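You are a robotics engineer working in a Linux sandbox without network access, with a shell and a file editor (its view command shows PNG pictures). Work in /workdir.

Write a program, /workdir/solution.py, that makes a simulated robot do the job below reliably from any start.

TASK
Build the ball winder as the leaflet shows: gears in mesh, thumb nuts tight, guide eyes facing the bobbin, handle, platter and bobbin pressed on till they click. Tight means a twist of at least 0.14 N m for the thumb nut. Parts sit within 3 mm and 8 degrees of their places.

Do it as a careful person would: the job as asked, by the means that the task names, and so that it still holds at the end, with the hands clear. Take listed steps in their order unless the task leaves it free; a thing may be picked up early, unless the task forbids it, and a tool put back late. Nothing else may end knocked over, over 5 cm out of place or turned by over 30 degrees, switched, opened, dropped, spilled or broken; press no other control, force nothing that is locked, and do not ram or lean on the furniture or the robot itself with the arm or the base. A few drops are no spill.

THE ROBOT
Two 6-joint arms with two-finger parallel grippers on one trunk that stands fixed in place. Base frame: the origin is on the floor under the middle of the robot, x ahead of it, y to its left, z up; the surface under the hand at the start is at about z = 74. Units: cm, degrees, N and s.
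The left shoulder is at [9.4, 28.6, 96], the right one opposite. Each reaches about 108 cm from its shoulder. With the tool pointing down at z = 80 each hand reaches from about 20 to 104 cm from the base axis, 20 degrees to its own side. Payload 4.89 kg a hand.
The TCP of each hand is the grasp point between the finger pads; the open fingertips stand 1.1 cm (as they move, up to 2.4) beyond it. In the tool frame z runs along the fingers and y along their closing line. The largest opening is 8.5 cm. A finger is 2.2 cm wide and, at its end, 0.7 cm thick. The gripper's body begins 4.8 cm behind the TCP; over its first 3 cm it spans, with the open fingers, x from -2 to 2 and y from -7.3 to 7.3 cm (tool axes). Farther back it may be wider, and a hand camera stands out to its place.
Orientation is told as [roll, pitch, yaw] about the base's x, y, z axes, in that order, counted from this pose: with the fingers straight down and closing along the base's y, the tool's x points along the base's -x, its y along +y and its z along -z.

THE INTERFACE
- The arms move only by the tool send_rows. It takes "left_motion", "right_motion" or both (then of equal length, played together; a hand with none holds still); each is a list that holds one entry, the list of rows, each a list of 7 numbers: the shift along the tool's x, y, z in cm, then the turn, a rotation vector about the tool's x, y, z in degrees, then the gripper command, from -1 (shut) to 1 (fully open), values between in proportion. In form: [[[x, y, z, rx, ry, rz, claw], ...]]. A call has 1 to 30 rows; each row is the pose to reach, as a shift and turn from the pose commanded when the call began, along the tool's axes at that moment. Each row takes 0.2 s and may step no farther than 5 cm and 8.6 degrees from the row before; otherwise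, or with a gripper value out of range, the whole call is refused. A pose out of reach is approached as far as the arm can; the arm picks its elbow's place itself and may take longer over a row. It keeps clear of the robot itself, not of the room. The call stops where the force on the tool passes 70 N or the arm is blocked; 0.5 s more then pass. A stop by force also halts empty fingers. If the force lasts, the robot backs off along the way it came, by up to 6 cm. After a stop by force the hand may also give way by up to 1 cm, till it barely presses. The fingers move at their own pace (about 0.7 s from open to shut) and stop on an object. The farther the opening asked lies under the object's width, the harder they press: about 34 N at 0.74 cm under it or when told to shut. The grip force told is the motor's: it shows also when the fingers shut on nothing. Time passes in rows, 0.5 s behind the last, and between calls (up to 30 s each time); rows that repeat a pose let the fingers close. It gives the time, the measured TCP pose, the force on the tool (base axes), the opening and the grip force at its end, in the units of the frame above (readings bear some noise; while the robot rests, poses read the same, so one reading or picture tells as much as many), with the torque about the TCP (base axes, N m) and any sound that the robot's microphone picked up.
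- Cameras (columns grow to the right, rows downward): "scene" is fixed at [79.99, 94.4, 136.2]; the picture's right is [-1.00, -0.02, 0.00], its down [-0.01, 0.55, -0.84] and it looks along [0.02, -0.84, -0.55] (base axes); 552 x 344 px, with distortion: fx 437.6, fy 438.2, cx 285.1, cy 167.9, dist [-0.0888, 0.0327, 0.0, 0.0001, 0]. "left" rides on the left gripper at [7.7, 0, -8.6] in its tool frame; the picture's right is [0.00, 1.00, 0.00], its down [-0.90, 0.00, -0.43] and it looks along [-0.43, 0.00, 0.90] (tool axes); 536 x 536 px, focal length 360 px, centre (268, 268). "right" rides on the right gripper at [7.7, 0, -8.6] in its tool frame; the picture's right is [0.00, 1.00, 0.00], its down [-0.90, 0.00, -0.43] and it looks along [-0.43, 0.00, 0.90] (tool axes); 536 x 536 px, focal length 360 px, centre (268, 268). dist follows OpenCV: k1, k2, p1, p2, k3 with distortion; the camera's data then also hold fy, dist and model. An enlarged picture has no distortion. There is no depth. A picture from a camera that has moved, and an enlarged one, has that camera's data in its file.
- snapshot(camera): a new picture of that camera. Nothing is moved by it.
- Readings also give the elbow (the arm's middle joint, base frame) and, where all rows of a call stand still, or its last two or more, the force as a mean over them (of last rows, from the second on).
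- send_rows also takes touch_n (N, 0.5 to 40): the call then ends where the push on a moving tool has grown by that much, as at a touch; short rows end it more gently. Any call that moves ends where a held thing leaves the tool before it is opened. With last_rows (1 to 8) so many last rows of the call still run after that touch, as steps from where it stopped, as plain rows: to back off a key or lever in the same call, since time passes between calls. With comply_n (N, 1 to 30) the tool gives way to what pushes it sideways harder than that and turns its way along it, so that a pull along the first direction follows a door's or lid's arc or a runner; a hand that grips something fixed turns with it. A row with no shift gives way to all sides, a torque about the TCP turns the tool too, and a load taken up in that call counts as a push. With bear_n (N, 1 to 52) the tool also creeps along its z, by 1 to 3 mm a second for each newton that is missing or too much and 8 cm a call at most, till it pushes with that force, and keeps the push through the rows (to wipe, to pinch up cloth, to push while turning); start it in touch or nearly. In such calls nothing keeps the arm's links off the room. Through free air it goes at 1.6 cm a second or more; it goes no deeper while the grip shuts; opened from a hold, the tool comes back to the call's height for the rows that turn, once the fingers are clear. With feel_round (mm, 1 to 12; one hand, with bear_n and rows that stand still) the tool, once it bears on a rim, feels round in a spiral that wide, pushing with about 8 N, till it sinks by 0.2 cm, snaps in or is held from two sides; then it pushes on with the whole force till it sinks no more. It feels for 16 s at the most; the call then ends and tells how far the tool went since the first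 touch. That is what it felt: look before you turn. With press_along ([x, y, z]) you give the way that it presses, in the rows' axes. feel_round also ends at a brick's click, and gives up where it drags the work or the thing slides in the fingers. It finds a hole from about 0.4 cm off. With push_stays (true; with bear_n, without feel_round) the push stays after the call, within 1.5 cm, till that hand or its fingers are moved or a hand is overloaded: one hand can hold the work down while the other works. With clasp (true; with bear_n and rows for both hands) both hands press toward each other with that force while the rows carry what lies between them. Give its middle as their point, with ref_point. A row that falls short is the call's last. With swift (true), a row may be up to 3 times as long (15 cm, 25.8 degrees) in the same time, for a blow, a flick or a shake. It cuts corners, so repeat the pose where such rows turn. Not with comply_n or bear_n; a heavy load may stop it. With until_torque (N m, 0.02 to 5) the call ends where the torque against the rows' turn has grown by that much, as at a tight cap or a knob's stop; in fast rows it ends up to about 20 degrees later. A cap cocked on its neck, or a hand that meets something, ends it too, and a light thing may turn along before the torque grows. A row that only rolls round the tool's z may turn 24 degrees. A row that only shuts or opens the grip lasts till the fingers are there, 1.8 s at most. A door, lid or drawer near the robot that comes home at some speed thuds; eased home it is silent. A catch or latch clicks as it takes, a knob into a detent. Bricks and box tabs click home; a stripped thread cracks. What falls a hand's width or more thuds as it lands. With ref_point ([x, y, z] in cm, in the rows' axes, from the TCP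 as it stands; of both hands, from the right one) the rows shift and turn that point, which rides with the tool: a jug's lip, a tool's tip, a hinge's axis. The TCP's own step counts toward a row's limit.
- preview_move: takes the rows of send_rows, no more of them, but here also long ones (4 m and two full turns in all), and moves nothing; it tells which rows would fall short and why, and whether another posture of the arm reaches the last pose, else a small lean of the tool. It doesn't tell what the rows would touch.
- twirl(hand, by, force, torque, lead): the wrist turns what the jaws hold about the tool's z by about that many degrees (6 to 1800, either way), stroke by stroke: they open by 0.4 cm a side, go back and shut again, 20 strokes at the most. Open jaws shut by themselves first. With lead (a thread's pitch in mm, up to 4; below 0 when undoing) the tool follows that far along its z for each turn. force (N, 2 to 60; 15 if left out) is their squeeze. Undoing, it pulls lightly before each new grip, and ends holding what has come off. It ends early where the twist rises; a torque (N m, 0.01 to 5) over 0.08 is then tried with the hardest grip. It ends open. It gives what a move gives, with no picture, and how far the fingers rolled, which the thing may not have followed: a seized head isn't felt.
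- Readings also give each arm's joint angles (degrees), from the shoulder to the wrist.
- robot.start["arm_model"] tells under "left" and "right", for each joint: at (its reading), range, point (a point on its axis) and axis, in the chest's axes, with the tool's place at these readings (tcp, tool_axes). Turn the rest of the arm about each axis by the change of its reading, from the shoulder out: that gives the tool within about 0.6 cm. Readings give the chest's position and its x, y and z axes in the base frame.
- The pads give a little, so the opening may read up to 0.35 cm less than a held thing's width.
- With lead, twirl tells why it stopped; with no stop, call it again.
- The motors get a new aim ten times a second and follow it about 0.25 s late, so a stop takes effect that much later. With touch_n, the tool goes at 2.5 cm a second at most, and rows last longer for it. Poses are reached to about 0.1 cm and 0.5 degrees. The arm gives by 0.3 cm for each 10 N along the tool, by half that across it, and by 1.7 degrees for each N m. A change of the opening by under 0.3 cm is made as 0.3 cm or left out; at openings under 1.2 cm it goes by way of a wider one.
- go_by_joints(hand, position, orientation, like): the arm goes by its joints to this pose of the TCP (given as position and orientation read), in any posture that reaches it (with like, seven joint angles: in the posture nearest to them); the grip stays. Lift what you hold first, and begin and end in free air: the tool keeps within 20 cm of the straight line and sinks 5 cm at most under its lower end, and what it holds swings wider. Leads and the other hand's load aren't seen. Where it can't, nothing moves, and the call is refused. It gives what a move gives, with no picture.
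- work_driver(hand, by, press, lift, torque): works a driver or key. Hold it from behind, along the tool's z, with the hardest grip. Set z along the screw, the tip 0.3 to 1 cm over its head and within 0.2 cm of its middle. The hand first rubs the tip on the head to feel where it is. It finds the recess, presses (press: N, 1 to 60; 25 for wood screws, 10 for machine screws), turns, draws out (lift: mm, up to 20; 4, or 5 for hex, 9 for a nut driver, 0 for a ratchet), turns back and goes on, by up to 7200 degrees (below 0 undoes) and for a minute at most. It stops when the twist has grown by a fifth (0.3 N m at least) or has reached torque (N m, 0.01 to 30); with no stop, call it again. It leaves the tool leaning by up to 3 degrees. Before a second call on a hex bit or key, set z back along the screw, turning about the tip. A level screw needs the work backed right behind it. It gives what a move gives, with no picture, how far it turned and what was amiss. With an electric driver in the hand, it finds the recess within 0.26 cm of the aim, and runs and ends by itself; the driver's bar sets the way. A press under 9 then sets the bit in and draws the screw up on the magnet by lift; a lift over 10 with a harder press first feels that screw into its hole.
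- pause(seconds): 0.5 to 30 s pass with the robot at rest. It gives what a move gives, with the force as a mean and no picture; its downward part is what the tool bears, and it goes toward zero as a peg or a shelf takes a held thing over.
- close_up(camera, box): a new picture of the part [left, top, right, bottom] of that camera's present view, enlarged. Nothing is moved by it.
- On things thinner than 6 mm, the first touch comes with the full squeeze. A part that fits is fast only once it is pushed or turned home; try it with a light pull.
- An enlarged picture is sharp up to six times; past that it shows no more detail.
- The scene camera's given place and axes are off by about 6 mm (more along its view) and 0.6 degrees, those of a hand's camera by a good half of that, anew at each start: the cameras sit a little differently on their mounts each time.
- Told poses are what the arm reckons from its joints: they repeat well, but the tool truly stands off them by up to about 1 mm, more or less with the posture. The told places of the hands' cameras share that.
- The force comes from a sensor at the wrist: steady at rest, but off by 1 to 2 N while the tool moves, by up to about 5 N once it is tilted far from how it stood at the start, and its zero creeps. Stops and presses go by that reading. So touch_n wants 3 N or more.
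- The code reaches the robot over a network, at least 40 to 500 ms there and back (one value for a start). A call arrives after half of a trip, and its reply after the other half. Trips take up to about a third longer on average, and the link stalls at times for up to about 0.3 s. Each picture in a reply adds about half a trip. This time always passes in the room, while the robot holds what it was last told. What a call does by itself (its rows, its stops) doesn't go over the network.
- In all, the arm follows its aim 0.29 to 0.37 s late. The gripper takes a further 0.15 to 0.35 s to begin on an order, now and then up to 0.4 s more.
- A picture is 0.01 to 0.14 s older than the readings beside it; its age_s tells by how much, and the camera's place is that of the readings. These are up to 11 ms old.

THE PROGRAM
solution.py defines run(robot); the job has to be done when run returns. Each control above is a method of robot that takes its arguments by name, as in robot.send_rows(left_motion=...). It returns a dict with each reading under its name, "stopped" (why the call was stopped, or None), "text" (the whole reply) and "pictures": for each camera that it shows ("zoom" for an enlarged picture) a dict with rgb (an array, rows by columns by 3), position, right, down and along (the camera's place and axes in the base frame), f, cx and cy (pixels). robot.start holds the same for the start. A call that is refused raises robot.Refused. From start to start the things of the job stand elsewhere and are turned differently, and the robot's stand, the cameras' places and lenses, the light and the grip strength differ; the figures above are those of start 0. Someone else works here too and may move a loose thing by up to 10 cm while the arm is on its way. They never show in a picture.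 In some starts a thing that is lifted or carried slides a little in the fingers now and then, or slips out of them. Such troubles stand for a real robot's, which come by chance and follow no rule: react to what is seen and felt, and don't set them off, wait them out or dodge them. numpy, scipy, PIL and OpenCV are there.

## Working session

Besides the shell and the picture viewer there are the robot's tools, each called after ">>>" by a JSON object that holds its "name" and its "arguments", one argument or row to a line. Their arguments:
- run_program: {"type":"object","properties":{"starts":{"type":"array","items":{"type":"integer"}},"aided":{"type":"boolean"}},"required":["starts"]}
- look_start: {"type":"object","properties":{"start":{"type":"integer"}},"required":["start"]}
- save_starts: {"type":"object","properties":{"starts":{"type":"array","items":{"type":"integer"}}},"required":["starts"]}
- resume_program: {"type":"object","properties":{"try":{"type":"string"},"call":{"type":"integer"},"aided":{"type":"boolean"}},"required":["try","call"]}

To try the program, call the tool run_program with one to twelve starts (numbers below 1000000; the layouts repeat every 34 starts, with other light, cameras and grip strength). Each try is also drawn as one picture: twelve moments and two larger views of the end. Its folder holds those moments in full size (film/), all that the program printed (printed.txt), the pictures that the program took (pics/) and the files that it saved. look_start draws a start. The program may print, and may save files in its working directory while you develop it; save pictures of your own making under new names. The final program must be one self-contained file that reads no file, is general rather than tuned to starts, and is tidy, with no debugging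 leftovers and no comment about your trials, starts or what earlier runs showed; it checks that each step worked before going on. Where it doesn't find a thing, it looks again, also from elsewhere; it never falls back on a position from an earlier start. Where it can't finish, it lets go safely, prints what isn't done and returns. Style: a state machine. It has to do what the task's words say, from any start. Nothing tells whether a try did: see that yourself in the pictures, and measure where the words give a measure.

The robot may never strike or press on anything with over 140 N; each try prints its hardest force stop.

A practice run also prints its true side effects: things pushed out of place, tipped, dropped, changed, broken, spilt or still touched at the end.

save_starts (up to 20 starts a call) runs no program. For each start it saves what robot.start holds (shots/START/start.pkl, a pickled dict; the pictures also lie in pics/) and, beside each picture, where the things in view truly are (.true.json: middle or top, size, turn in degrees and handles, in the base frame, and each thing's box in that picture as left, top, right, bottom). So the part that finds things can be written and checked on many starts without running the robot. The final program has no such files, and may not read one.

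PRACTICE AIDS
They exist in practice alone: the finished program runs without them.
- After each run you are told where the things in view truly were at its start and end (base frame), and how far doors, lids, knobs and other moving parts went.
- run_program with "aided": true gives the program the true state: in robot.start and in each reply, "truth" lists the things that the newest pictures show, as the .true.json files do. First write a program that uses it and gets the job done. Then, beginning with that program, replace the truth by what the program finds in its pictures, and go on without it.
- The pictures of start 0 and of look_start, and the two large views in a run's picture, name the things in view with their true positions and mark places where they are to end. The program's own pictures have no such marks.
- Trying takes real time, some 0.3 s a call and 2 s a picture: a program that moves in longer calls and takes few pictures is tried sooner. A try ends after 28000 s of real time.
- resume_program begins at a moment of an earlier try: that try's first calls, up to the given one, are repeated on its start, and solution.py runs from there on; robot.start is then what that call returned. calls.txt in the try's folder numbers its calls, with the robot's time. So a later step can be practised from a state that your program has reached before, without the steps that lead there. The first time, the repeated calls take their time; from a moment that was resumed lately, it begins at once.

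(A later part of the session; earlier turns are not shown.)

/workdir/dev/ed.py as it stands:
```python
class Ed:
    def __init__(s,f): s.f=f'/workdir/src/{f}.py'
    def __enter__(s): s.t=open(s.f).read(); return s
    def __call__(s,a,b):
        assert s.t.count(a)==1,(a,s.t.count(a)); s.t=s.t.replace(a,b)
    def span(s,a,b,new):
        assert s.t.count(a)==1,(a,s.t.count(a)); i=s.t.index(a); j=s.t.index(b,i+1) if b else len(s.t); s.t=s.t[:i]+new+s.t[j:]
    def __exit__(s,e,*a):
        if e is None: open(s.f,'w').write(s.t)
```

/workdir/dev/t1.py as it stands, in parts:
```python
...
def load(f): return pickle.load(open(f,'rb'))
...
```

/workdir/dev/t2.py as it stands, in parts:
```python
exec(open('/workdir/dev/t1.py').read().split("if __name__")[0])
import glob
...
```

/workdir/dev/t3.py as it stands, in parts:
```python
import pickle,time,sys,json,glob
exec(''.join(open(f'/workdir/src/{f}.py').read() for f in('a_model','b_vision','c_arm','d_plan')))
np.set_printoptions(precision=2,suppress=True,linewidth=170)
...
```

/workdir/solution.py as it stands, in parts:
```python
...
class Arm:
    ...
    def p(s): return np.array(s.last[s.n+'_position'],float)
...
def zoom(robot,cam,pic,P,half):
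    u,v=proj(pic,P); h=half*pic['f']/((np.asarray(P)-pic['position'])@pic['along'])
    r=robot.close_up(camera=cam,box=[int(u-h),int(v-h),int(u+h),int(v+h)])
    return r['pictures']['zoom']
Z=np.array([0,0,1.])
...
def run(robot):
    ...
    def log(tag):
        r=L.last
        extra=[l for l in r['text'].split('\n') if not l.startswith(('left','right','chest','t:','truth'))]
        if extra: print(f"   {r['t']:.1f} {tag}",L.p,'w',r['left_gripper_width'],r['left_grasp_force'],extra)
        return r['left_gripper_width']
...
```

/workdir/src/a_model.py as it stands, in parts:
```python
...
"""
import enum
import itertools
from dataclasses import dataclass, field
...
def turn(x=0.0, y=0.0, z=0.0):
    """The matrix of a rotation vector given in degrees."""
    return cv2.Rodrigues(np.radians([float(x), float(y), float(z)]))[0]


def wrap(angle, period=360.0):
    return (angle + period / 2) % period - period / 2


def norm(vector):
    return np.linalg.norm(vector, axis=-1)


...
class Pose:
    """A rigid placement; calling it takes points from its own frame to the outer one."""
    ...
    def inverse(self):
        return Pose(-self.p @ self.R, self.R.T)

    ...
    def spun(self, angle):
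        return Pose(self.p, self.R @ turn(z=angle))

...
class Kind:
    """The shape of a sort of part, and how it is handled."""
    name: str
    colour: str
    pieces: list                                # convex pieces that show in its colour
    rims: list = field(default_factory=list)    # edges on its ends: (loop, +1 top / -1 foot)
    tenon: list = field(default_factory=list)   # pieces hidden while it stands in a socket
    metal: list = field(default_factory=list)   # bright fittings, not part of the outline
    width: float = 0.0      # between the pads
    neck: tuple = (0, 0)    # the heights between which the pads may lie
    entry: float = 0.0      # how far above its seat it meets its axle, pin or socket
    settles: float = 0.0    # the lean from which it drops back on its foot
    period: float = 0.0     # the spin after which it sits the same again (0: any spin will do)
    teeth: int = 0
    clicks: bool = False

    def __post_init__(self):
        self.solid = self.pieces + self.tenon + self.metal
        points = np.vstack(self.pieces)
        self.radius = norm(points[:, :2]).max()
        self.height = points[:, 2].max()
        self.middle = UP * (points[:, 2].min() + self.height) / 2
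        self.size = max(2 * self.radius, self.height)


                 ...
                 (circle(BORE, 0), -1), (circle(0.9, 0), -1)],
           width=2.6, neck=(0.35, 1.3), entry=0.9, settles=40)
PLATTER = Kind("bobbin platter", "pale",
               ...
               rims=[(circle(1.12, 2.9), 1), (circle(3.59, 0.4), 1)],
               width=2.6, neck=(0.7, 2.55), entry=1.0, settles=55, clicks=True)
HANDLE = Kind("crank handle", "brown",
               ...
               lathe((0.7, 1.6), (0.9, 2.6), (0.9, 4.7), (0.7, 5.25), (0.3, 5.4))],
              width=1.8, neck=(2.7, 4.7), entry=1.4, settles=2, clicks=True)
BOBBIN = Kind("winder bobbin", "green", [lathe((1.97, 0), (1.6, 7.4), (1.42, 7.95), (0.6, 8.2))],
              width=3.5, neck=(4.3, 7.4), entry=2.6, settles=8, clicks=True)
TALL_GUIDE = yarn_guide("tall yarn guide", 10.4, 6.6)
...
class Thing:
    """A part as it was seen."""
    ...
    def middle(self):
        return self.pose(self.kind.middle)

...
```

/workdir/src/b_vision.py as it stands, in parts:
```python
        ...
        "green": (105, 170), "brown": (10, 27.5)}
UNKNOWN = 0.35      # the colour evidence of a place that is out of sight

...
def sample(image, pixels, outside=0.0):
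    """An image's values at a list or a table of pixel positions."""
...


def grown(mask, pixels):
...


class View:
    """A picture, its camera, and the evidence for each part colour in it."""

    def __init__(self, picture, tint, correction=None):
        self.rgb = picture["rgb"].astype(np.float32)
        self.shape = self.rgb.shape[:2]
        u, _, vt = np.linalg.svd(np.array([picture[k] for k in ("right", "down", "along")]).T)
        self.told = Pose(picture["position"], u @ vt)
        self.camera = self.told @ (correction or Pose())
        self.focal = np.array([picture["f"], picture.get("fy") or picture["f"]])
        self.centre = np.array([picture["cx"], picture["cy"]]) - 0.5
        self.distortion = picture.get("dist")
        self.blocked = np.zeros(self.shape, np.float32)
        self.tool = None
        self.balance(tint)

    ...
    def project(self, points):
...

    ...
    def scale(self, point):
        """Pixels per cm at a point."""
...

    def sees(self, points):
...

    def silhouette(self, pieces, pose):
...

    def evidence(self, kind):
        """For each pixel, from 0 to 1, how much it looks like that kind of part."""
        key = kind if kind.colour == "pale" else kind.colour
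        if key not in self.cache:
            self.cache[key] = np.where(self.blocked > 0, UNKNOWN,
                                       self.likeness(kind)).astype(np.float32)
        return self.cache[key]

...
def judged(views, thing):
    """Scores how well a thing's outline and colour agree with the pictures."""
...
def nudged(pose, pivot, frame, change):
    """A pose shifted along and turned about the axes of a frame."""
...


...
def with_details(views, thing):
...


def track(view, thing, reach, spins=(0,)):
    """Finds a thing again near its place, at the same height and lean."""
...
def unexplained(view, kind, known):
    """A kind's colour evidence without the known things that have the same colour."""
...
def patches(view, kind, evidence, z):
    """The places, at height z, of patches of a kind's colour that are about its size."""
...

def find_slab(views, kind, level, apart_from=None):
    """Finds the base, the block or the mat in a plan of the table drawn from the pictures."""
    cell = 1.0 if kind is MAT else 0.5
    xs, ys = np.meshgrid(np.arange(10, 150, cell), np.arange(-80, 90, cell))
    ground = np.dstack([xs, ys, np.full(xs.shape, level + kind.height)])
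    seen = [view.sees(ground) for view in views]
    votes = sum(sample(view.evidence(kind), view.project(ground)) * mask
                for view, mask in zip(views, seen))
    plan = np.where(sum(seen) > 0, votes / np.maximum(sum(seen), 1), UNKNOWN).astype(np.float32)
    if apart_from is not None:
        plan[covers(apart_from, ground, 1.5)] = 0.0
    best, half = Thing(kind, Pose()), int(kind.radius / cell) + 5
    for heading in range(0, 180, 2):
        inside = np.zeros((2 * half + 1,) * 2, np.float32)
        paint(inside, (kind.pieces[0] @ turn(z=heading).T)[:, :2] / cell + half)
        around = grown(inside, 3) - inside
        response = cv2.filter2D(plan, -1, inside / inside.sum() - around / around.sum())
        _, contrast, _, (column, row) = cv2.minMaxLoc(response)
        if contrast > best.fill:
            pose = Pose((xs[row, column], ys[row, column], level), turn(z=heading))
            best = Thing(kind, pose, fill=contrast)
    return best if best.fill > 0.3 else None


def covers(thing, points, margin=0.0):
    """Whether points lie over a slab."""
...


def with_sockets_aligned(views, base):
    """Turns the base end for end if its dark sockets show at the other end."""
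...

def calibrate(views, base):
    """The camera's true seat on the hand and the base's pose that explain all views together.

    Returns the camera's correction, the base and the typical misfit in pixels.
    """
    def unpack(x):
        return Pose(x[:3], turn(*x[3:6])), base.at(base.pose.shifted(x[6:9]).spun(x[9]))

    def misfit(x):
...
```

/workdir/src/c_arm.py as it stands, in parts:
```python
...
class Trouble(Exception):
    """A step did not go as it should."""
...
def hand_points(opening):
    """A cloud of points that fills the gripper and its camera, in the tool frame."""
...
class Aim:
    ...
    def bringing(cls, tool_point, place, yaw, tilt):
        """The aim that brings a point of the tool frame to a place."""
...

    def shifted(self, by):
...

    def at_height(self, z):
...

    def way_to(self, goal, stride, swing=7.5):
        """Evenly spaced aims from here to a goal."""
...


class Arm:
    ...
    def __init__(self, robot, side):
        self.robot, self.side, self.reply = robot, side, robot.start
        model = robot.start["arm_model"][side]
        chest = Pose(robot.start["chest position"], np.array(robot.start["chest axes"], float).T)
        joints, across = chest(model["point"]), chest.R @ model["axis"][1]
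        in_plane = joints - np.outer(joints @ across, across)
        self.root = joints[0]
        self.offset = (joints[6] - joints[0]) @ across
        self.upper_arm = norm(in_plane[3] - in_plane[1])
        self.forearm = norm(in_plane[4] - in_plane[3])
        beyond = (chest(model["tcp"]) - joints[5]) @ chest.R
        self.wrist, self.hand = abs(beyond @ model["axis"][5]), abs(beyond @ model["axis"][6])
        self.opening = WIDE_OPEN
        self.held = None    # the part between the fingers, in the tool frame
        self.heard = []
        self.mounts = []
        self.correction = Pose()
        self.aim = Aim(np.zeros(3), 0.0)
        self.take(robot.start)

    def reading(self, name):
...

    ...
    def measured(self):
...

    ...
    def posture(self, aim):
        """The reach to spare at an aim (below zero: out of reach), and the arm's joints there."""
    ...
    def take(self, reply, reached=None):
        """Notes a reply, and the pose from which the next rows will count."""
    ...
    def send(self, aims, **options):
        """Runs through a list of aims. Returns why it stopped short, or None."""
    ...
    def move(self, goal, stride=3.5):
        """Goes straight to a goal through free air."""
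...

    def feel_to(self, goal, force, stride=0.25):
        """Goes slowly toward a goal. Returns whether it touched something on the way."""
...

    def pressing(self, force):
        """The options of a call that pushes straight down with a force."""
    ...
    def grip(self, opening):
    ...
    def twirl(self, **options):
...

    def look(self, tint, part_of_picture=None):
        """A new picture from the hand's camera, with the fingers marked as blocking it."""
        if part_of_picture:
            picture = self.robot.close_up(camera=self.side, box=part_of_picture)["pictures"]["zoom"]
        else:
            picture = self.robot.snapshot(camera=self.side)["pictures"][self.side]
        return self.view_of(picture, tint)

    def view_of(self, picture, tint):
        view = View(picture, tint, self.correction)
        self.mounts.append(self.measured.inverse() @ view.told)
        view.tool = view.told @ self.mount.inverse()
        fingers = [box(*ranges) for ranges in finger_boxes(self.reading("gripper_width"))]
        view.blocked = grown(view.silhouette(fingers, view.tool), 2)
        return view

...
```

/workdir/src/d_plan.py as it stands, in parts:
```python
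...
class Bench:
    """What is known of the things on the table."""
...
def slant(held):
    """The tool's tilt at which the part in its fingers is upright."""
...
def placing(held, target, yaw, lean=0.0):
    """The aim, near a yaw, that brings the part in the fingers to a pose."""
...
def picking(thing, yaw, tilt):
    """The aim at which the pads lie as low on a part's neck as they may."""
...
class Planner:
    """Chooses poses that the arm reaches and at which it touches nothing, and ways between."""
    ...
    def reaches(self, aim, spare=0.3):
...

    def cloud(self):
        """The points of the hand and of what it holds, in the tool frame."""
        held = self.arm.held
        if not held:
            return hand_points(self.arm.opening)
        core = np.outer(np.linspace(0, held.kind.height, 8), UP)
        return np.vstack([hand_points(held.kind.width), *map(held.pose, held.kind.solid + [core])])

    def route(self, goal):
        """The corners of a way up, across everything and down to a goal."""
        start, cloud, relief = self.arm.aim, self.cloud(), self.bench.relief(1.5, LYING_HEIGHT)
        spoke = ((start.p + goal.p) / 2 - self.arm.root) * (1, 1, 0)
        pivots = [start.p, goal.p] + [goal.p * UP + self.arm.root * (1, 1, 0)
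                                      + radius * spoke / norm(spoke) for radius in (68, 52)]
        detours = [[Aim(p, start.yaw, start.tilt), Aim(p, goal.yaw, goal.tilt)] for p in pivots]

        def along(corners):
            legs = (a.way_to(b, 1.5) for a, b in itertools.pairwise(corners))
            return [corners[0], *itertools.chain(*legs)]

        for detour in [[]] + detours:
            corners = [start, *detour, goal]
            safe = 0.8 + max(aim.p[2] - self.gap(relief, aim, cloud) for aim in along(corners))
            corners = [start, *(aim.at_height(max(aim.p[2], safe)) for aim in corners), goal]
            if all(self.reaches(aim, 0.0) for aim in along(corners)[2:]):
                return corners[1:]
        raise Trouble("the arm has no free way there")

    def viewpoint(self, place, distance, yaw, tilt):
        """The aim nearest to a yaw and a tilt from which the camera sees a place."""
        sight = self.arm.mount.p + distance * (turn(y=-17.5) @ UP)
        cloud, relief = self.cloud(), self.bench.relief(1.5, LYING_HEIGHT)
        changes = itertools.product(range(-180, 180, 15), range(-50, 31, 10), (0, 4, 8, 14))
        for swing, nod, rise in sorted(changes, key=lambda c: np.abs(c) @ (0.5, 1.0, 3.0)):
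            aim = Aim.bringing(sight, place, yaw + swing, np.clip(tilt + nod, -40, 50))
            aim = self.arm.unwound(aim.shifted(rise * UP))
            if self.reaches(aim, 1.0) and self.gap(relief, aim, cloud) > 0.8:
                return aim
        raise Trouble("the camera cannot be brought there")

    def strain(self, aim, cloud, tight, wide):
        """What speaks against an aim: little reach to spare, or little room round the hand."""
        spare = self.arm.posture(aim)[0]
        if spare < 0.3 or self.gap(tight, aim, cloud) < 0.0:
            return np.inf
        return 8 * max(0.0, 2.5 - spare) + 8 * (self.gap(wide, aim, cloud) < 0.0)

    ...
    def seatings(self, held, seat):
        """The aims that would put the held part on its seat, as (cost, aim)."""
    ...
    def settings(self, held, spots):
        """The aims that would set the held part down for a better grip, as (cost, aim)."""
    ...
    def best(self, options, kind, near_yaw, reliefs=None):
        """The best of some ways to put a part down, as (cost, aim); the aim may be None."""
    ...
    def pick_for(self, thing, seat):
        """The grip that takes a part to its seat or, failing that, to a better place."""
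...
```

```bash
cd /workdir && python3 - <<'EOF'
import sys;sys.path.insert(0,'/workdir/dev')
from ed import Ed
with Ed('a_model') as e:
    e('import enum\n','import copy\nimport enum\n')
    e('''    settles: float = 0.0 ''','''    proud: float = 0.3      # how far above its seat it may stop at a light touch
    settles: float = 0.0 ''')
    e('entry=0.9, settles=40','entry=0.95, proud=0.85, settles=40')
    e('entry=1.0, settles=55','entry=1.0, proud=0.5, settles=55')
    e('entry=1.4, settles=2','entry=1.4, proud=0.7, settles=2')
    e('entry=2.6, settles=8','entry=2.6, proud=0.9, settles=8')
with Ed('b_vision') as e:
    e('''    def evidence(self, kind):''','''    def behind(self, things):
        """The same view with some things marked as blocking it."""
        view = copy.copy(self)
        view.cache = {}
        for thing in things:
            hidden = grown(self.silhouette(thing.kind.solid, thing.pose), 3)
            view.blocked = np.maximum(view.blocked, hidden)
        return view

    def evidence(self, kind):''')
    e('def find_slab(views, kind, level, apart_from=None):','def find_slab(views, kind, level, allowed=None):')
    e('''    if apart_from is not None:
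        plan[covers(apart_from, ground, 1.5)] = 0.0
''','''    if allowed:
        plan *= allowed(ground)
''')
    e('''def calibrate(views, base):''','''def mat_tint(views, base):
    """The colour cast of the mat round the base."""
    band = base.pose(box(range(-19, 20), range(-11, 12), [0]))
    band = band[~covers(base, band, 2.5)]
    colours = [sample(view.rgb, view.project(band))[view.sees(band)] for view in views]
    colour = np.median(np.vstack(colours), axis=0) + 1.0
    return colour / colour.mean()


def calibrate(views, base):''')
with Ed('c_arm') as e:
    e('''        self.correction = Pose()
        self.aim = Aim(np.zeros(3), 0.0)
        self.take(robot.start)
''','''        self.correction, self.tint = Pose(), NEUTRAL
        self.take(robot.start)
        self.first_view = self.view_of(robot.start["pictures"][side])
''')
    e.span('    def look(self, tint','        self.mounts.append','''    def look(self):
        return self.view_of(self.robot.snapshot(camera=self.side)["pictures"][self.side])

    def look_closely(self, thing):
        """An enlarged picture of a thing and its surroundings."""
        view = copy.copy(self.first_view)
        view.camera = self.measured @ self.mount @ self.correction
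        pixels = view.project(thing.pose(np.vstack(thing.kind.solid)))
        side = int(np.clip(np.ptp(pixels, axis=0).max() + 3 * view.scale(thing.middle),
                           130, min(view.shape)))
        corner = (pixels.min(0) + pixels.max(0) - side) / 2
        left, top = map(int, np.clip(corner, 0, np.array(view.shape[::-1]) - side))
        reply = self.robot.close_up(camera=self.side, box=[left, top, left + side, top + side])
        return self.view_of(reply["pictures"]["zoom"])

    def view_of(self, picture):
        """A picture of the hand's camera, with the fingers marked as blocking it."""
        view = View(picture, self.tint, self.correction)
''')
with Ed('b_vision') as e:
    e('UNKNOWN = 0.35 ','NEUTRAL = (1.0, 1.0, 1.0)\nUNKNOWN = 0.35 ')
    e('def __init__(self, picture, tint, correction=None):','def __init__(self, picture, tint=NEUTRAL, correction=None):')
with Ed('d_plan') as e:
    e('return 8 * max(0.0, 2.5 - spare)','return 12 * max(0.0, 2.0 - spare)')
    e('''    def route(self, goal):
        """The corners of a way up, across everything and down to a goal."""
        start, cloud, relief = self.arm.aim, self.cloud(), self.bench.relief(1.5, LYING_HEIGHT)
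''','''    def route(self, goal, opening):
        """The corners of a way up, across everything and down to a goal."""
        start, relief = self.arm.aim, self.bench.relief(1.5, LYING_HEIGHT)
        cloud = np.vstack([self.cloud(self.arm.opening), self.cloud(opening)])
''')
    e('    def cloud(self):','    def cloud(self, opening):')
    e('return hand_points(self.arm.opening)','return hand_points(opening)')
    e('cloud, relief = self.cloud(), self','cloud, relief = self.cloud(WIDE_OPEN), self')
    e('''    def viewpoint(self''','''    def travel(self, goal, opening=WIDE_OPEN):
        """Moves the hand to a goal; empty fingers take a new opening once they are clear."""
        arm = self.arm
        for number, corner in enumerate(self.route(goal, opening)):
            if number and not arm.held:
                arm.opening = opening
            if len(arm.aim.way_to(corner, 0.02, 0.2)) > 1:
                arm.move(corner, 3.5 if number else 2.0)

    def viewpoint(self''')
EOF
cat > src/e_scout.py <<'EOF'

# --------------------------------------------------------------------------------------------
# Looking about
# --------------------------------------------------------------------------------------------

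# Larger parts come first, so that a piece of one is not taken for a smaller part of its colour.
SEARCH_ORDER = [CRANK, BOBBIN, PINION, IDLER, COLLAR, PLATTER, TALL_GUIDE, SHORT_GUIDE, HANDLE, NUT]

# Each sweep along the mat: its stops along and across the base, the yaw and tilt, the distance.
SWEEPS = [((36, 12, -12, -36), -4, 0, 0, 42),
          ((-44, -22, 0, 22, 44), -10, 25, 10, 36),
          ((48, 28, 8, -8, -28, -48), 8, -10, -10, 36)]


class Scout:
    """Looks at things with the hand's camera and keeps the record of the bench."""

    def __init__(self, planner):
        self.planner, self.arm, self.bench = planner, planner.arm, planner.bench

    def aim_at(self, place, distance, swing=0.0, tilt=0.0):
        self.planner.travel(self.planner.viewpoint(place, distance, self.bench.facing + swing, tilt))

    def look_at(self, *viewpoint):
        self.aim_at(*viewpoint)
        view, held = self.arm.look(), self.arm.held
        return view.behind([held.at(view.tool @ held.pose)]) if held else view

    def calibrate(self):
        """Measures the camera's seat on the hand, its colour cast and the base's pose."""
        arm, bench = self.arm, self.bench
        inward = -np.sign(bench.facing)
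        stops = [(-7, 30, 0, 0), (7, 26, 0, -30), (9, 22, 90, 5), (-5, 26, 80, -20), (0, 23, 170, 10)]
        views = [self.look_at(bench.site((along, 0, BASE_TOP)), distance, inward * swing, tilt)
                 for along, distance, swing, tilt in stops]
        base = find_slab(views, BASE, bench.level)
        if base is None:
            raise Trouble("the base is not where it was seen")
        correction, base, misfit = calibrate(views, base)
        if misfit > 0.4 or min(judged([view], base).edges for view in views) < 0.5:
            raise Trouble("the views of the base do not agree")
        arm.correction, arm.tint = correction, mat_tint(views, base)
        bench.found_on(with_sockets_aligned(views, base))

    def base_in(self, view):
        """The base as a view shows it, and how far that is from its known place."""
        known = self.bench.base
        base = fit([view.behind(self.bench.fitted)], known, 0.3 * ON_SUPPORT)
        corners = BASE.pieces[0]
        shift = norm(base.pose(corners) - known.pose(corners)).max()
        return base, shift if base.edges > 0.5 else np.inf

    def overlook(self):
        """Looks over the winder: where its base stands, and how its gears are turned."""
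        bench = self.bench
        for attempt in range(3):
            view = self.look_at(bench.base.pose(4 * UP), 27, 0, -15)
            base, shift = self.base_in(view)
            if shift < np.inf:
                bench.base = base if shift > 0.1 else bench.base
                break
            views = [self.look_at(bench.site((along, 0, 0)), 42, 20 * attempt) for along in (-8, 8)]
            base = find_slab(views, BASE, bench.level) or bench.base
            base.pose = max(base.pose, base.pose.spun(180),
                            key=lambda pose: pose.R[:, 0] @ bench.base.pose.R[:, 0])
            bench.base = fit(views, base, ON_SUPPORT, reach=1.2)
        else:
            raise Trouble("the base is not where it was")
        for step, gear in zip(bench.built, bench.fitted):
            if step.kind.teeth and bench.missing(HANDLE) + len(bench.lying(HANDLE)):
                found = with_details([view], fit([view], gear, SPINNING))
                bench.built[step] = bench.base.pose.inverse() @ found.pose

    def places_of(self, kind, view, z):
        """Places on or near the mat at which a view shows a patch of a kind's colour."""
        bench = self.bench
        evidence = unexplained(view, kind, bench.things)
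        if kind.colour == "pale":
            evidence *= 1 - grown(1 - view.silhouette(MAT.pieces, bench.mat.pose), 6)
        return [place for place in patches(view, kind, evidence, z) if covers(bench.mat, place, 14)]

    def survey(self, sweep):
        """Notes the mat, the block and the parts that stand upright. Returns its views."""
        bench = self.bench
        stops, across, swing, tilt, distance = SWEEPS[sweep % len(SWEEPS)]
        places = [bench.site((along, across, 0)) for along in stops]
        places = min(places, places[::-1], key=lambda way: norm(way[0] - self.arm.aim.p))
        views = [self.look_at(place, distance, swing, tilt) for place in places]
        if bench.mat is None:
            mat = find_slab(views, MAT, bench.level)
            if mat is None:
                raise Trouble("the mat is not in sight")
            bench.mat = fit(views, mat, ON_SUPPORT, reach=1.5)
        bench.block = find_slab(views, BLOCK, bench.level, lambda points:
                                covers(bench.mat, points, 6) & ~covers(bench.base, points, 2))
        bench.loose = []
        for kind in SEARCH_ORDER:
            if bench.missing(kind):
                self.note_upright(kind, views)
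        return views

    def note_upright(self, kind, views):
        bench = self.bench
        sunk = bool(kind.tenon)
        z = bench.level + kind.middle[2] + (BLOCK.height - TENON if sunk else 0.0)
        sightings = []
        for view in views:
            for place in self.places_of(kind, view, z):
                guess = Thing(kind, Pose(place - kind.middle), sunk)
                thing = track(view, guess, 1.5, (0, 22, 45, 67) if sunk else (0,))
                if thing.edges > 0.45:
                    showing = [other for other in views if other.sees(thing.middle[None])[0]]
                    sightings.append(fit(showing or [view], thing, ON_SUPPORT))
        for thing in sorted(sightings, key=lambda seen: -seen.score):
            if thing.sure and bench.missing(kind) and not bench.is_taken(thing):
                bench.loose.append(with_details(views, thing))

    def study(self, kind, place):
        """Looks at a place from three sides for a part that may lie or lean in any way."""
        bench = self.bench
        views = [self.look_at(place, 24, swing, tilt)
                 for swing, tilt in ((-25, -15), (30, 20), (85, -15))]
        thing = fit_anyhow(views, kind, place, bench.things)
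        if not thing.sure or bench.is_taken(thing):
            return None
        if min(thing.pose.lean, 180 - thing.pose.lean) < 6:
            upside_down = thing.pose.lean > 90 and kind is not COLLAR
            rotation = turn(z=thing.pose.heading) @ turn(x=180 * upside_down)
            thing.pose = Pose(thing.middle - rotation @ kind.middle, rotation)
        return thing

    def held_part(self):
        """Measures how the part sits between the fingers."""
        arm, held = self.arm, self.arm.held
        view = arm.look_closely(held.at(arm.measured @ held.pose))
        expected, frame = view.tool @ held.pose, turn(z=arm.aim.yaw)
        freedom = IN_FINGERS * (1, 1, 1, 1, 1, 1 if held.kind.teeth else 0.01)
        found = fit([view], held.at(expected), freedom, frame)
        if found.edges < 0.8:
            pads = view.tool(1.5 * UP)
            slides = box((0, -0.5, 0.5), [0], (0, -0.6, -1.2), [0], (0, -12, 12, -26, 26), [0])
            found = max((fit([view], held.at(nudged(expected, pads, frame, slide)), freedom, frame)
                         for slide in slides), key=lambda thing: thing.edges)
        if found.edges < 0.55:
            return None
        pose = view.tool.inverse() @ found.pose
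        level = Rotation.align_vectors([pose.axis * (1, 0, 1)], [pose.axis])[0].as_matrix()
        return held.at(Pose(pose.p * (1, 0, 1), level @ pose.R))

EOF
cat > src/f_build.py <<'EOF'

# --------------------------------------------------------------------------------------------
# The job
# --------------------------------------------------------------------------------------------

State = enum.Enum("State", "FIND_BASE CALIBRATE SEARCH APPROACH GRASP CARRY INSERT SCREW PRESS "
                           "RELEASE INSPECT SET_DOWN RECOVER LET_GO WITHDRAW DONE")

SETBACKS_PER_STEP = 12
TOUCH = 4.0             # N
NUT_TORQUE = 0.2        # N m
NUT_PITCH = 1.25        # mm


class Builder:
    """The state machine. Each state is a method that returns the next state."""

    def __init__(self, robot):
        self.robot = robot
        self.arms = [Arm(robot, side) for side in ("left", "right")]
        self.arm = self.bench = self.planner = self.scout = None
        self.todo = list(STEPS)
        self.setbacks = self.sweeps = 0
        self.part = None        # the loose part that the hand is going for
        self.goal = None        # the aim at which it is taken or put down
        self.last_seen = None   # where a part was lost

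    def run(self):
        state = State.FIND_BASE
        while state is not State.DONE:
            try:
                state = getattr(self, state.name.lower())()
            except (Trouble, self.robot.Refused) as trouble:
                state = self.after_setback(state, trouble)
        for step in self.todo:
            print(f"Not done: the {step.kind.name} on {step.where}.")
        if not self.todo:
            print("The ball winder is built.")

    def after_setback(self, state, trouble):
        print(f"{state.name} ({self.kind.name if self.todo else 'at the end'}): {trouble}")
        self.setbacks += 1
        if state in (State.LET_GO, State.WITHDRAW):
            return State(state.value + 1)
        if self.setbacks > SETBACKS_PER_STEP:
            return State.LET_GO if self.arm else State.DONE
        return State.FIND_BASE if state in (State.FIND_BASE, State.CALIBRATE) else State.RECOVER

    @property
    def kind(self):
        return self.todo[0].kind

    @property
    def seat(self):
        return self.bench.seat(self.todo[0])

    @property
    def above_seat(self):
        return self.arm.measured.p[2] - self.goal.p[2]

    def find_base(self):
        """Finds the base roughly, chooses the arm that reaches best and parks the other."""
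        if self.setbacks:
            views = [View(self.robot.snapshot(camera="scene")["pictures"]["scene"])]
            for arm, swing in itertools.product(self.arms, (-35, 35)):
                arm.move(Aim(arm.home.p + (2.0 * self.setbacks, 0, 0), swing, -20))
                views.append(arm.look())
        else:
            views = [View(self.robot.start["pictures"]["scene"])]
            views += [arm.first_view for arm in self.arms]
        base = find_slab(views, BASE, MAT_LEVEL)
        if base is None:
            raise Trouble("the base is not in sight")
        ends = base.pose(box((-40, 40), [0], [0]))
        self.arm, idle = sorted(self.arms, key=lambda arm: norm(ends - arm.root).max())
        idle.move(idle.home)
        self.bench = Bench(base)
        self.planner = Planner(self.arm, self.bench)
        self.scout = Scout(self.planner)
        return State.CALIBRATE

    def calibrate(self):
        self.scout.calibrate()
        return State.SEARCH

    def search(self):
        """Surveys the mat; a part that does not stand on it is sought wherever its colour shows."""
        bench, kind = self.bench, self.kind
        self.sweeps += 1
        views = self.scout.survey(self.sweeps - 1)
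        near = bench.site.p if self.last_seen is None else self.last_seen
        places = [place for view in views
                  for place in self.scout.places_of(kind, view, bench.level + 1.5)]
        tried = []
        for place in sorted(places, key=lambda place: norm(place - near)):
            if bench.lying(kind) or len(tried) == 4:
                break
            if all(norm(place - other) > 3.0 for other in tried):
                tried.append(place)
                if thing := self.scout.study(kind, place):
                    bench.loose.append(thing)
        if not bench.lying(kind):
            raise Trouble("it is not in sight")
        self.sweeps = 0
        return State.APPROACH

    def follow_part(self, leeway):
        """Looks at the part again and shifts the goal with it."""
        before = self.part
        self.part = track(self.arm.look(), before, 2.0)
        self.bench.loose.remove(before)
        self.last_seen = before.middle
        if not self.part.sure:
            raise Trouble("it is no longer where it was")
        self.bench.loose.append(self.part)
        round_on_top = not before.kind.tenon and not 6 < before.pose.lean < 174
        swing = 0.0 if round_on_top else (self.part.pose @ before.pose.inverse()).heading
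        if norm(self.part.middle - before.middle) > leeway or abs(swing) > 8:
            raise Trouble("it has been moved")
        self.goal = Aim.bringing(self.goal.pose.inverse()(before.middle), self.part.middle,
                                 self.goal.yaw + swing, self.goal.tilt)

    def approach(self):
        """Brings the open fingers round a part of the kind that comes next."""
        arm, kind = self.arm, self.kind
        if not self.bench.lying(kind):
            return State.SEARCH
        self.part = min(self.bench.lying(kind), key=lambda thing: norm(thing.middle - self.seat.p))
        self.goal = self.planner.pick_for(self.part, self.seat)
        top = self.part.pose(np.vstack(kind.solid))[:, 2].max()
        self.planner.travel(self.goal.at_height(top + 6.0), kind.width + OPEN_BY)
        self.follow_part(1.0)
        arm.opening = kind.width + OPEN_BY
        arm.move(self.goal.at_height(top + 4.0))
        if arm.feel_to(self.goal, 1.5 * TOUCH, 0.5) and self.above_seat > 0.3:
            self.bench.loose.remove(self.part)
            raise Trouble("the fingers met something on their way down")
        return State.GRASP

    def grasp(self):
        arm, kind = self.arm, self.kind
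        self.follow_part(0.6)
        if norm(self.goal.p - arm.measured.p) > 0.1:
            arm.move(self.goal.at_height(max(self.goal.p[2], arm.aim.p[2])))
        if abs(arm.grip(SHUT) - kind.width) > 0.4:
            arm.grip(kind.width + OPEN_BY)
            raise Trouble("the fingers did not shut on it")
        pose = arm.measured.inverse() @ self.part.pose
        arm.held = Thing(kind, Pose(pose.p * (1, 0, 1), pose.R))
        self.bench.loose.remove(self.part)
        return State.CARRY

    def carry(self):
        """Brings the part over its seat, and checks the base and the grip there."""
        arm, kind, planner = self.arm, self.kind, self.planner
        self.goal = planner.best(planner.seatings(arm.held, self.seat), kind, arm.aim.yaw)[1]
        if self.goal is None:
            return State.SET_DOWN
        planner.travel(self.goal.shifted(UP * (kind.entry + 1.5)))
        if self.scout.base_in(self.scout.look())[1] > 0.5:
            raise Trouble("the base is not where it was")
        held = self.scout.held_part()
        if held is None:
            return State.SET_DOWN
        arm.held, self.goal = held, placing(held, self.seat, self.goal.yaw)
        if abs(self.goal.tilt - arm.aim.tilt) > 5 or not planner.reaches(self.goal):
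            raise Trouble("it has turned in the fingers")
        return State.INSERT

    def turns(self, *swings):
        """The aims that spin the held part about its own axis through some angles."""
        start, foot = self.arm.aim, self.arm.held.pose.p
        yaws = [np.linspace(a, b, 2 + int(abs(b - a) / 6))[1:]
                for a, b in itertools.pairwise((0, *swings))]
        aims = [Aim.bringing(foot, start.pose(foot), start.yaw + yaw, start.tilt)
                for yaw in np.concatenate(yaws)]
        return [start, *itertools.takewhile(self.planner.reaches, aims)]

    def insert(self):
        """Lowers the part by feel; where it catches, feels for the hole or rocks it into mesh."""
        arm, kind = self.arm, self.kind
        arm.heard.clear()
        arm.move(self.goal.shifted(UP * (kind.entry + 0.5)))
        if not arm.feel_to(self.goal.shifted(-0.7 * UP), TOUCH):
            raise Trouble("it did not meet its seat")
        for _ in range(3):
            if self.above_seat < kind.proud:
                break
            if self.above_seat > kind.entry - 0.6:
                arm.press(2 * TOUCH, 1.0, feel_round=5)
            else:
                rock = 200 / kind.teeth if kind.teeth else 3.0
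                arm.send(self.turns(0, 0, rock, rock, -rock, -rock, 0, 0), **arm.pressing(2 * TOUCH))
        if self.above_seat >= kind.proud:
            raise Trouble("it does not go down to its seat")
        return State.SCREW if kind is NUT else State.PRESS

    def screw(self):
        """Starts the nut on its thread, then runs it down until the twist is reached."""
        arm = self.arm
        arm.send(self.turns(-90), **arm.pressing(TOUCH))
        arm.held = None
        arm.grip(NUT.width + RELEASE_BY)
        self.last_seen = self.seat.p
        for _ in range(5):
            arm.move(picking(Thing(NUT, self.seat.shifted(0.25 * UP)), arm.aim.yaw, 0.0))
            stopped = arm.twirl(by=1800, force=20, torque=NUT_TORQUE, lead=NUT_PITCH)["stopped"]
            if stopped and "torque" in stopped:
                return State.RELEASE
        raise Trouble("it does not come tight")

    def press(self):
        """Pushes the part home; one that has to click is pushed until it is heard."""
        arm, kind = self.arm, self.kind
        if not kind.clicks:
            arm.press(10.0 if kind.tenon else TOUCH, 1.0)
        for force in (26.0, 36.0, 46.0) if kind.clicks else ():
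            arm.press(force, 2.4)
            if arm.heard:
                break
        else:
            if kind.clicks:
                raise Trouble("it does not click")
        return State.RELEASE

    def release(self):
        arm, bench = self.arm, self.bench
        arm.held = None
        arm.grip(self.kind.width + RELEASE_BY)
        bench.built[self.todo[0]] = bench.base.pose.inverse() @ self.seat
        return State.INSPECT

    def inspect(self):
        """Checks in a picture that the part sits on its seat."""
        bench, step = self.bench, self.todo[0]
        self.scout.overlook()
        seat = bench.base.pose @ bench.built.pop(step)
        expected = Thing(step.kind, seat, True)
        view = self.arm.look_closely(expected)
        found = with_details([view], fit([view], expected, ON_AXLE))
        if found.edges < 0.5 or not sits_at(found, seat):
            self.last_seen = expected.middle
            found = self.scout.study(step.kind, expected.middle)
            if found is None or not sits_at(found, seat):
                bench.loose += [found] if found else []
                raise Trouble("it is not on its seat")
        bench.built[step] = bench.base.pose.inverse() @ seat
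        self.todo.pop(0)
        self.setbacks, self.last_seen = 0, None
        return State.APPROACH if self.todo else State.WITHDRAW

    def put_aside(self):
        """Sets the held part down on a free place of the mat, as upright as the grip allows."""
        arm, planner, held = self.arm, self.planner, self.arm.held
        spots = planner.spots(held.kind, arm.aim.p, None)
        goal = planner.best(planner.settings(held, spots), held.kind, arm.aim.yaw)[1]
        if goal is None:
            raise Trouble("there is no place to set it down")
        planner.travel(goal.shifted(2.5 * UP))
        arm.feel_to(goal.shifted(-1.0 * UP), TOUCH)
        arm.held = None
        arm.grip(held.kind.width + OPEN_BY)
        self.bench.loose.append(held.at(goal.pose @ held.pose))

    def set_down(self):
        self.put_aside()
        raise Trouble("it was set down for a better grip")

    def recover(self):
        """Gets clear, looks over the winder, and takes up the step again."""
        arm = self.arm
        if arm.held and arm.reading("gripper_width") < 0.6:
            self.last_seen, arm.held = arm.aim.p, None
        if self.todo[0] in self.bench.built:
            return State.INSPECT
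        self.scout.overlook()
        return State.CARRY if arm.held else State.APPROACH

    def let_go(self):
        if self.arm.held:
            self.put_aside()
        return State.WITHDRAW

    def withdraw(self):
        self.planner.travel(self.arm.home)
        return State.DONE


def sits_at(thing, seat):
    """Whether a part is within the allowed distance and angle of its seat."""
    off = seat.inverse() @ thing.pose
    askew = abs(wrap(off.heading, 180)) if thing.kind.tenon else 0.0
    return norm(off(thing.kind.middle) - thing.kind.middle) < 0.3 and max(off.lean, askew) < 8


def run(robot):
    Builder(robot).run()
EOF
python3 - <<'EOF'
import sys;sys.path.insert(0,'/workdir/dev')
from ed import Ed
with Ed('e_scout') as e:
    e.span('    def aim_at(','    def calibrate','''    def look(self):
        view, held = self.arm.look(), self.arm.held
        return view.behind([held.at(view.tool @ held.pose)]) if held else view

    def look_at(self, place, distance, swing=0.0, tilt=0.0):
        yaw = self.bench.facing + swing
        self.planner.travel(self.planner.viewpoint(place, distance, yaw, tilt))
        return self.look()

''')
with Ed('b_vision') as e:
    e('IN_FINGERS = np.array','SPINNING = np.array([1e-3, 1e-3, 1e-3, 1e-2, 1e-2, 10.0])\nIN_FINGERS = np.array')
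with Ed('d_plan') as e:
    e.span('        self.base, self.mat, self.block = base','    @property','''        self.mat = self.block = None
        self.loose = []
        self.built = {}     # each fitted part by its step, as a pose in the frame of the base
        self.found_on(base)

    def found_on(self, base):
        """Sets the frame of the work place: x along the base, y away from the robot."""
        self.base = base
        self.site = base.pose if base.pose.R[:, 1] @ base.pose.p > 0 else base.pose.spun(180)

''')
    e('''    def missing(self, kind):''','''    def lying(self, kind):
        return [thing for thing in self.loose if thing.kind is kind]

    def is_taken(self, thing):
        """Whether another part is known to be in a thing's place."""
        return any(norm(thing.middle - other.middle) < 0.3 * (thing.kind.width + other.kind.width)
                   for other in self.loose + self.fitted)

    def missing(self, kind):''')
EOF
cat > dev/wrap.py <<'EOF'

# ---- dev wrapper ----
import pickle, time, traceback
np.set_printoptions(precision=2, suppress=True, linewidth=200)
_LOG=[];_REC=[];_T=[0.0];_print=print
def log(*a): _LOG.append(f'{_T[0]:6.1f} '+' '.join(str(x) for x in a))
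def print(*a): log('PRINT',*a); _print(f'{_T[0]:.0f}',*a)
class _Proxy:
    def __init__(s,r): s._r=r; s.start=r.start; s.Refused=r.Refused; s._keep('start',{},r.start)
    def _keep(s,n,k,r):
        q=dict(r); q['pictures']={c:{a:b for a,b in p.items() if a!='rgb'} for c,p in r.get('pictures',{}).items()}; _REC.append((n,k,q)); _T[0]=r.get('t',_T[0])
    def __getattr__(s,n):
        def f(**k):
            r=getattr(s._r,n)(**k); s._keep(n,k,r)
            ex=[l[:130] for l in r['text'].split('\n') if l.startswith(('stopped','heard','fingers','felt')) or (n in('send_rows','twirl') and not l.startswith(('left','right','chest','t:','strokes','truth')))]
            if ex or 'bear_n' in k: log('     #%d'%(len(_REC)-1),n,{a:b for a,b in k.items() if 'motion' not in a and a not in('press_along','hand')},r.get('left_position'),'F',r.get('left_wrist_force'),'w',r.get('left_gripper_width'),[e.replace('(left hand): the force on the tool changed by as much as was asked','TOUCH').split('; the commanded')[0] for e in ex])
            return r
        return f
_B=[None]
def _th(t):
    if t is None: return 'None'
    q=_B[0].bench.site.inverse()@t.pose
    return f'{t.kind.name} {q.p} h{q.heading:.1f} l{q.lean:.1f} e{t.edges:.2f} f{t.fill:.2f}'
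def _aim(a): return 'None' if a is None else f'{a.p} y{a.yaw:.1f} t{a.tilt:.1f}'
def _held(h): return 'None' if h is None else f'{h.pose.p} slant {slant(h):.1f} spin {h.pose.heading:.1f}'
def _after(cls,name,fn):
    old=getattr(cls,name)
    def new(s,*a,**k):
        r=old(s,*a,**k); fn(s,r,*a); return r
    setattr(cls,name,new)
def _state(name):
    old=getattr(Builder,name)
    def new(s):
        _B[0]=s; log(f'#{len(_REC)-1}',name.upper(),s.kind.name if s.todo else '');return old(s)
    setattr(Builder,name,new)
for _s in State:
    if _s is not State.DONE: _state(_s.name.lower())
_FITS=[];_fit=fit
def fit(*a,**k):
    r=_fit(*a,**k);_FITS.append(r);del _FITS[:-60];return r
_cal=calibrate
def calibrate(v,b):
    r=_cal(v,b);log('   cal',r[0].p,Rotation.from_matrix(r[0].R).as_rotvec(degrees=True),r[1].pose.p,round(r[1].pose.heading,2),'misfit %.2f'%r[2],np.array([judged([x],r[1]).edges for x in v]));return r
_sits=sits_at
def sits_at(t,seat):
    r=_sits(t,seat);log('   sits',r,_th(t),(seat.inverse()@t.pose).p);return r
_after(Scout,'survey',lambda s,r,*a:[log('   tint',s.arm.tint)]+[log('   seen',_th(t)) for t in [s.bench.mat,s.bench.block]+s.bench.loose])
_after(Scout,'base_in',lambda s,r,*a:log('   base',_th(r[0]),'shift %.2f'%r[1]))
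_after(Scout,'overlook',lambda s,r:log('   gears',[round(p.heading,1).item() for k,p in s.bench.built.items() if k.kind.teeth]))
_any=fit_anyhow
def fit_anyhow(*a):
    r=_any(*a);log('   anyhow',_th(r));return r
_hp=Scout.held_part
def _held_part(s):
    _FITS.clear();h=s.arm.held;r=_hp(s);log('   held',_held(h),'->',_held(r),'e%.2f/%.2f'%(_FITS[0].edges,max(f.edges for f in _FITS)));return r
Scout.held_part=_held_part
_fp=Builder.follow_part
def _follow(s,l):
    try: _fp(s,l)
    finally: log('   follow',_th(s.part),'goal',_aim(s.goal))
Builder.follow_part=_follow
_after(Arm,'feel_to',lambda s,r,*a:log('   felt',r,'off goal',s.measured.p-_B[0].goal.p,_aim(s.aim)))
_after(Arm,'press',lambda s,r,*a:log('   pressed',s.measured.p-_B[0].goal.p))
def _hook(): pass
def run(robot):
    t0=time.process_time()
    try: _hook(); Builder(_Proxy(robot)).run()
    except Exception: print(traceback.format_exc()[-1500:])
    finally:
        open('log.txt','w').write('\n'.join(_LOG)+'\n'); pickle.dump(_REC,open('rec.pkl','wb')); _print('cpu %.0f'%(time.process_time()-t0))
EOF
cat > dev/build.sh <<'EOF'
#!/bin/sh
# build.sh [final | dev [extra.py]]
cd /workdir; cat src/[a-f]_*.py > solution.py
[ "$1" = final ] || cat dev/wrap.py $2 >> solution.py
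python3 -c "import ast;ast.parse(open('/workdir/solution.py').read())" && wc -l solution.py
EOF
chmod +x dev/build.sh; dev/build.sh dev
cat > dev/t4.py <<'EOF'
import pickle,time,json,glob
exec(''.join(open(f).read() for f in sorted(glob.glob('/workdir/src/[a-f]_*.py'))))
np.set_printoptions(precision=1,suppress=True,linewidth=170)
class R: pass
for s in range(34):
    r=R();r.start=pickle.load(open(f'/workdir/shots/{s}/start.pkl','rb'));t0=time.time()
    T=json.load(open(glob.glob(f'/workdir/shots/{s}/pics/*scene*.true.json')[0]))['things'];t=[x for x in T if x['name']=='winder base'][0]
    arms=[Arm(r,x) for x in('left','right')]
    b=find_slab([View(r.start['pictures']['scene'])]+[a.first_view for a in arms],BASE,MAT_LEVEL)
    el=[norm(2*a.posture(a.aim)[1][4]-a.posture(a.aim)[1][2]-a.reading('elbow')) for a in arms]
    print(s,None if b is None else (b.pose.p[:2]-t['centre'][:2],round(wrap(b.pose.heading-t['yaw'],180)),round(b.fill,2)),np.array(el),round(time.time()-t0,1),end=' | ' if s%2==0 else '\n')
EOF
python3 - <<'EOF'
import sys;sys.path.insert(0,'/workdir/dev')
from ed import Ed
with Ed('c_arm') as e:
    e('''        self.opening = WIDE_OPEN
''','''        self.home = Aim(self.root + (36.0, 6.0 * np.sign(self.root[1]), 12.0), 0.0)
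        self.opening = WIDE_OPEN
''')
EOF
dev/build.sh dev; python3 dev/t4.py
```

```text
1739 solution.py
1740 solution.py
0 (array([-1.2,  0.1]), 5, 0.58) [0.7 0.7] 0.4 | 1 (array([-0.2,  1.1]), 1, 0.72) [0.7 0.7] 0.4
2 (array([-1.7, -0.4]), 5, 0.62) [0.7 0.7] 0.4 | 3 (array([0.9, 0.1]), -1, 0.66) [0.7 0.7] 0.4
4 (array([0.3, 1.6]), 5, 0.6) [0.7 0.7] 0.4 | 5 (array([-0.9, -0.4]), -1, 0.69) [0.7 0.7] 0.4
6 (array([-0.2, -1.4]), -5, 0.51) [0.7 0.7] 0.4 | 7 (array([-0.4,  1.1]), 5, 0.63) [0.7 0.6] 0.4
8 (array([-0.2,  0.6]), 1, 0.67) [0.7 0.7] 0.4 | 9 (array([-2.7, -1.9]), 1, 0.69) [0.8 0.7] 0.4
10 (array([-0.2,  2.1]), 1, 0.69) [0.7 0.7] 0.4 | 11 (array([1. , 2.2]), 1, 0.68) [0.7 0.7] 0.4
12 (array([-2.2,  0.6]), -1, 0.68) [0.7 0.7] 0.4 | 13 (array([-0.2, -0.4]), -5, 0.67) [0.7 0.7] 0.4
14 (array([-1.2,  0.1]), 1, 0.67) [0.7 0.7] 0.4 | 15 (array([0.8, 0.6]), -1, 0.7) [0.7 0.8] 0.4
16 (array([ 0.6, -1.1]), -5, 0.52) [0.8 0.7] 0.4 | 17 (array([0.3, 0.1]), -1, 0.8) [0.7 0.7] 0.4
18 (array([-0.6, -0.7]), -5, 0.73) [0.6 0.7] 0.4 | 19 (array([0.1, 0.2]), 0, 0.68) [0.7 0.7] 0.4
20 (array([0.3, 0.6]), 1, 0.74) [0.7 0.7] 0.4 | 21 (array([0.1, 4.4]), -1, 0.63) [0.7 0.7] 0.4
22 (array([0.8, 0.1]), -1, 0.62) [0.7 0.7] 0.4 | 23 (array([0.3, 1.6]), 5, 0.69) [0.7 0.7] 0.4
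24 (array([-0.2,  0.6]), 1, 0.69) [0.7 0.7] 0.4 | 25 (array([ 0.3, -1.9]), -5, 0.6) [0.7 0.7] 0.4
26 (array([-0.7,  0.6]), 5, 0.55) [0.7 0.7] 0.4 | 27 (array([0.7, 0.6]), 1, 0.7) [0.7 0.7] 0.4
28 (array([-0.7,  0.1]), 1, 0.74) [0.7 0.7] 0.4 | 29 (array([-0.2, -0.9]), -1, 0.69) [0.7 0.7] 0.4
30 (array([-1.4, -0.6]), 1, 0.61) [0.7 0.7] 0.4 | 31 (array([-1.7, -0.4]), 5, 0.75) [0.6 0.7] 0.4
32 (array([-0.9, -0.9]), 1, 0.66) [0.6 0.7] 0.4 | 33 (array([0.3, 1.1]), -1, 0.6) [0.8 0.7] 0.4
```

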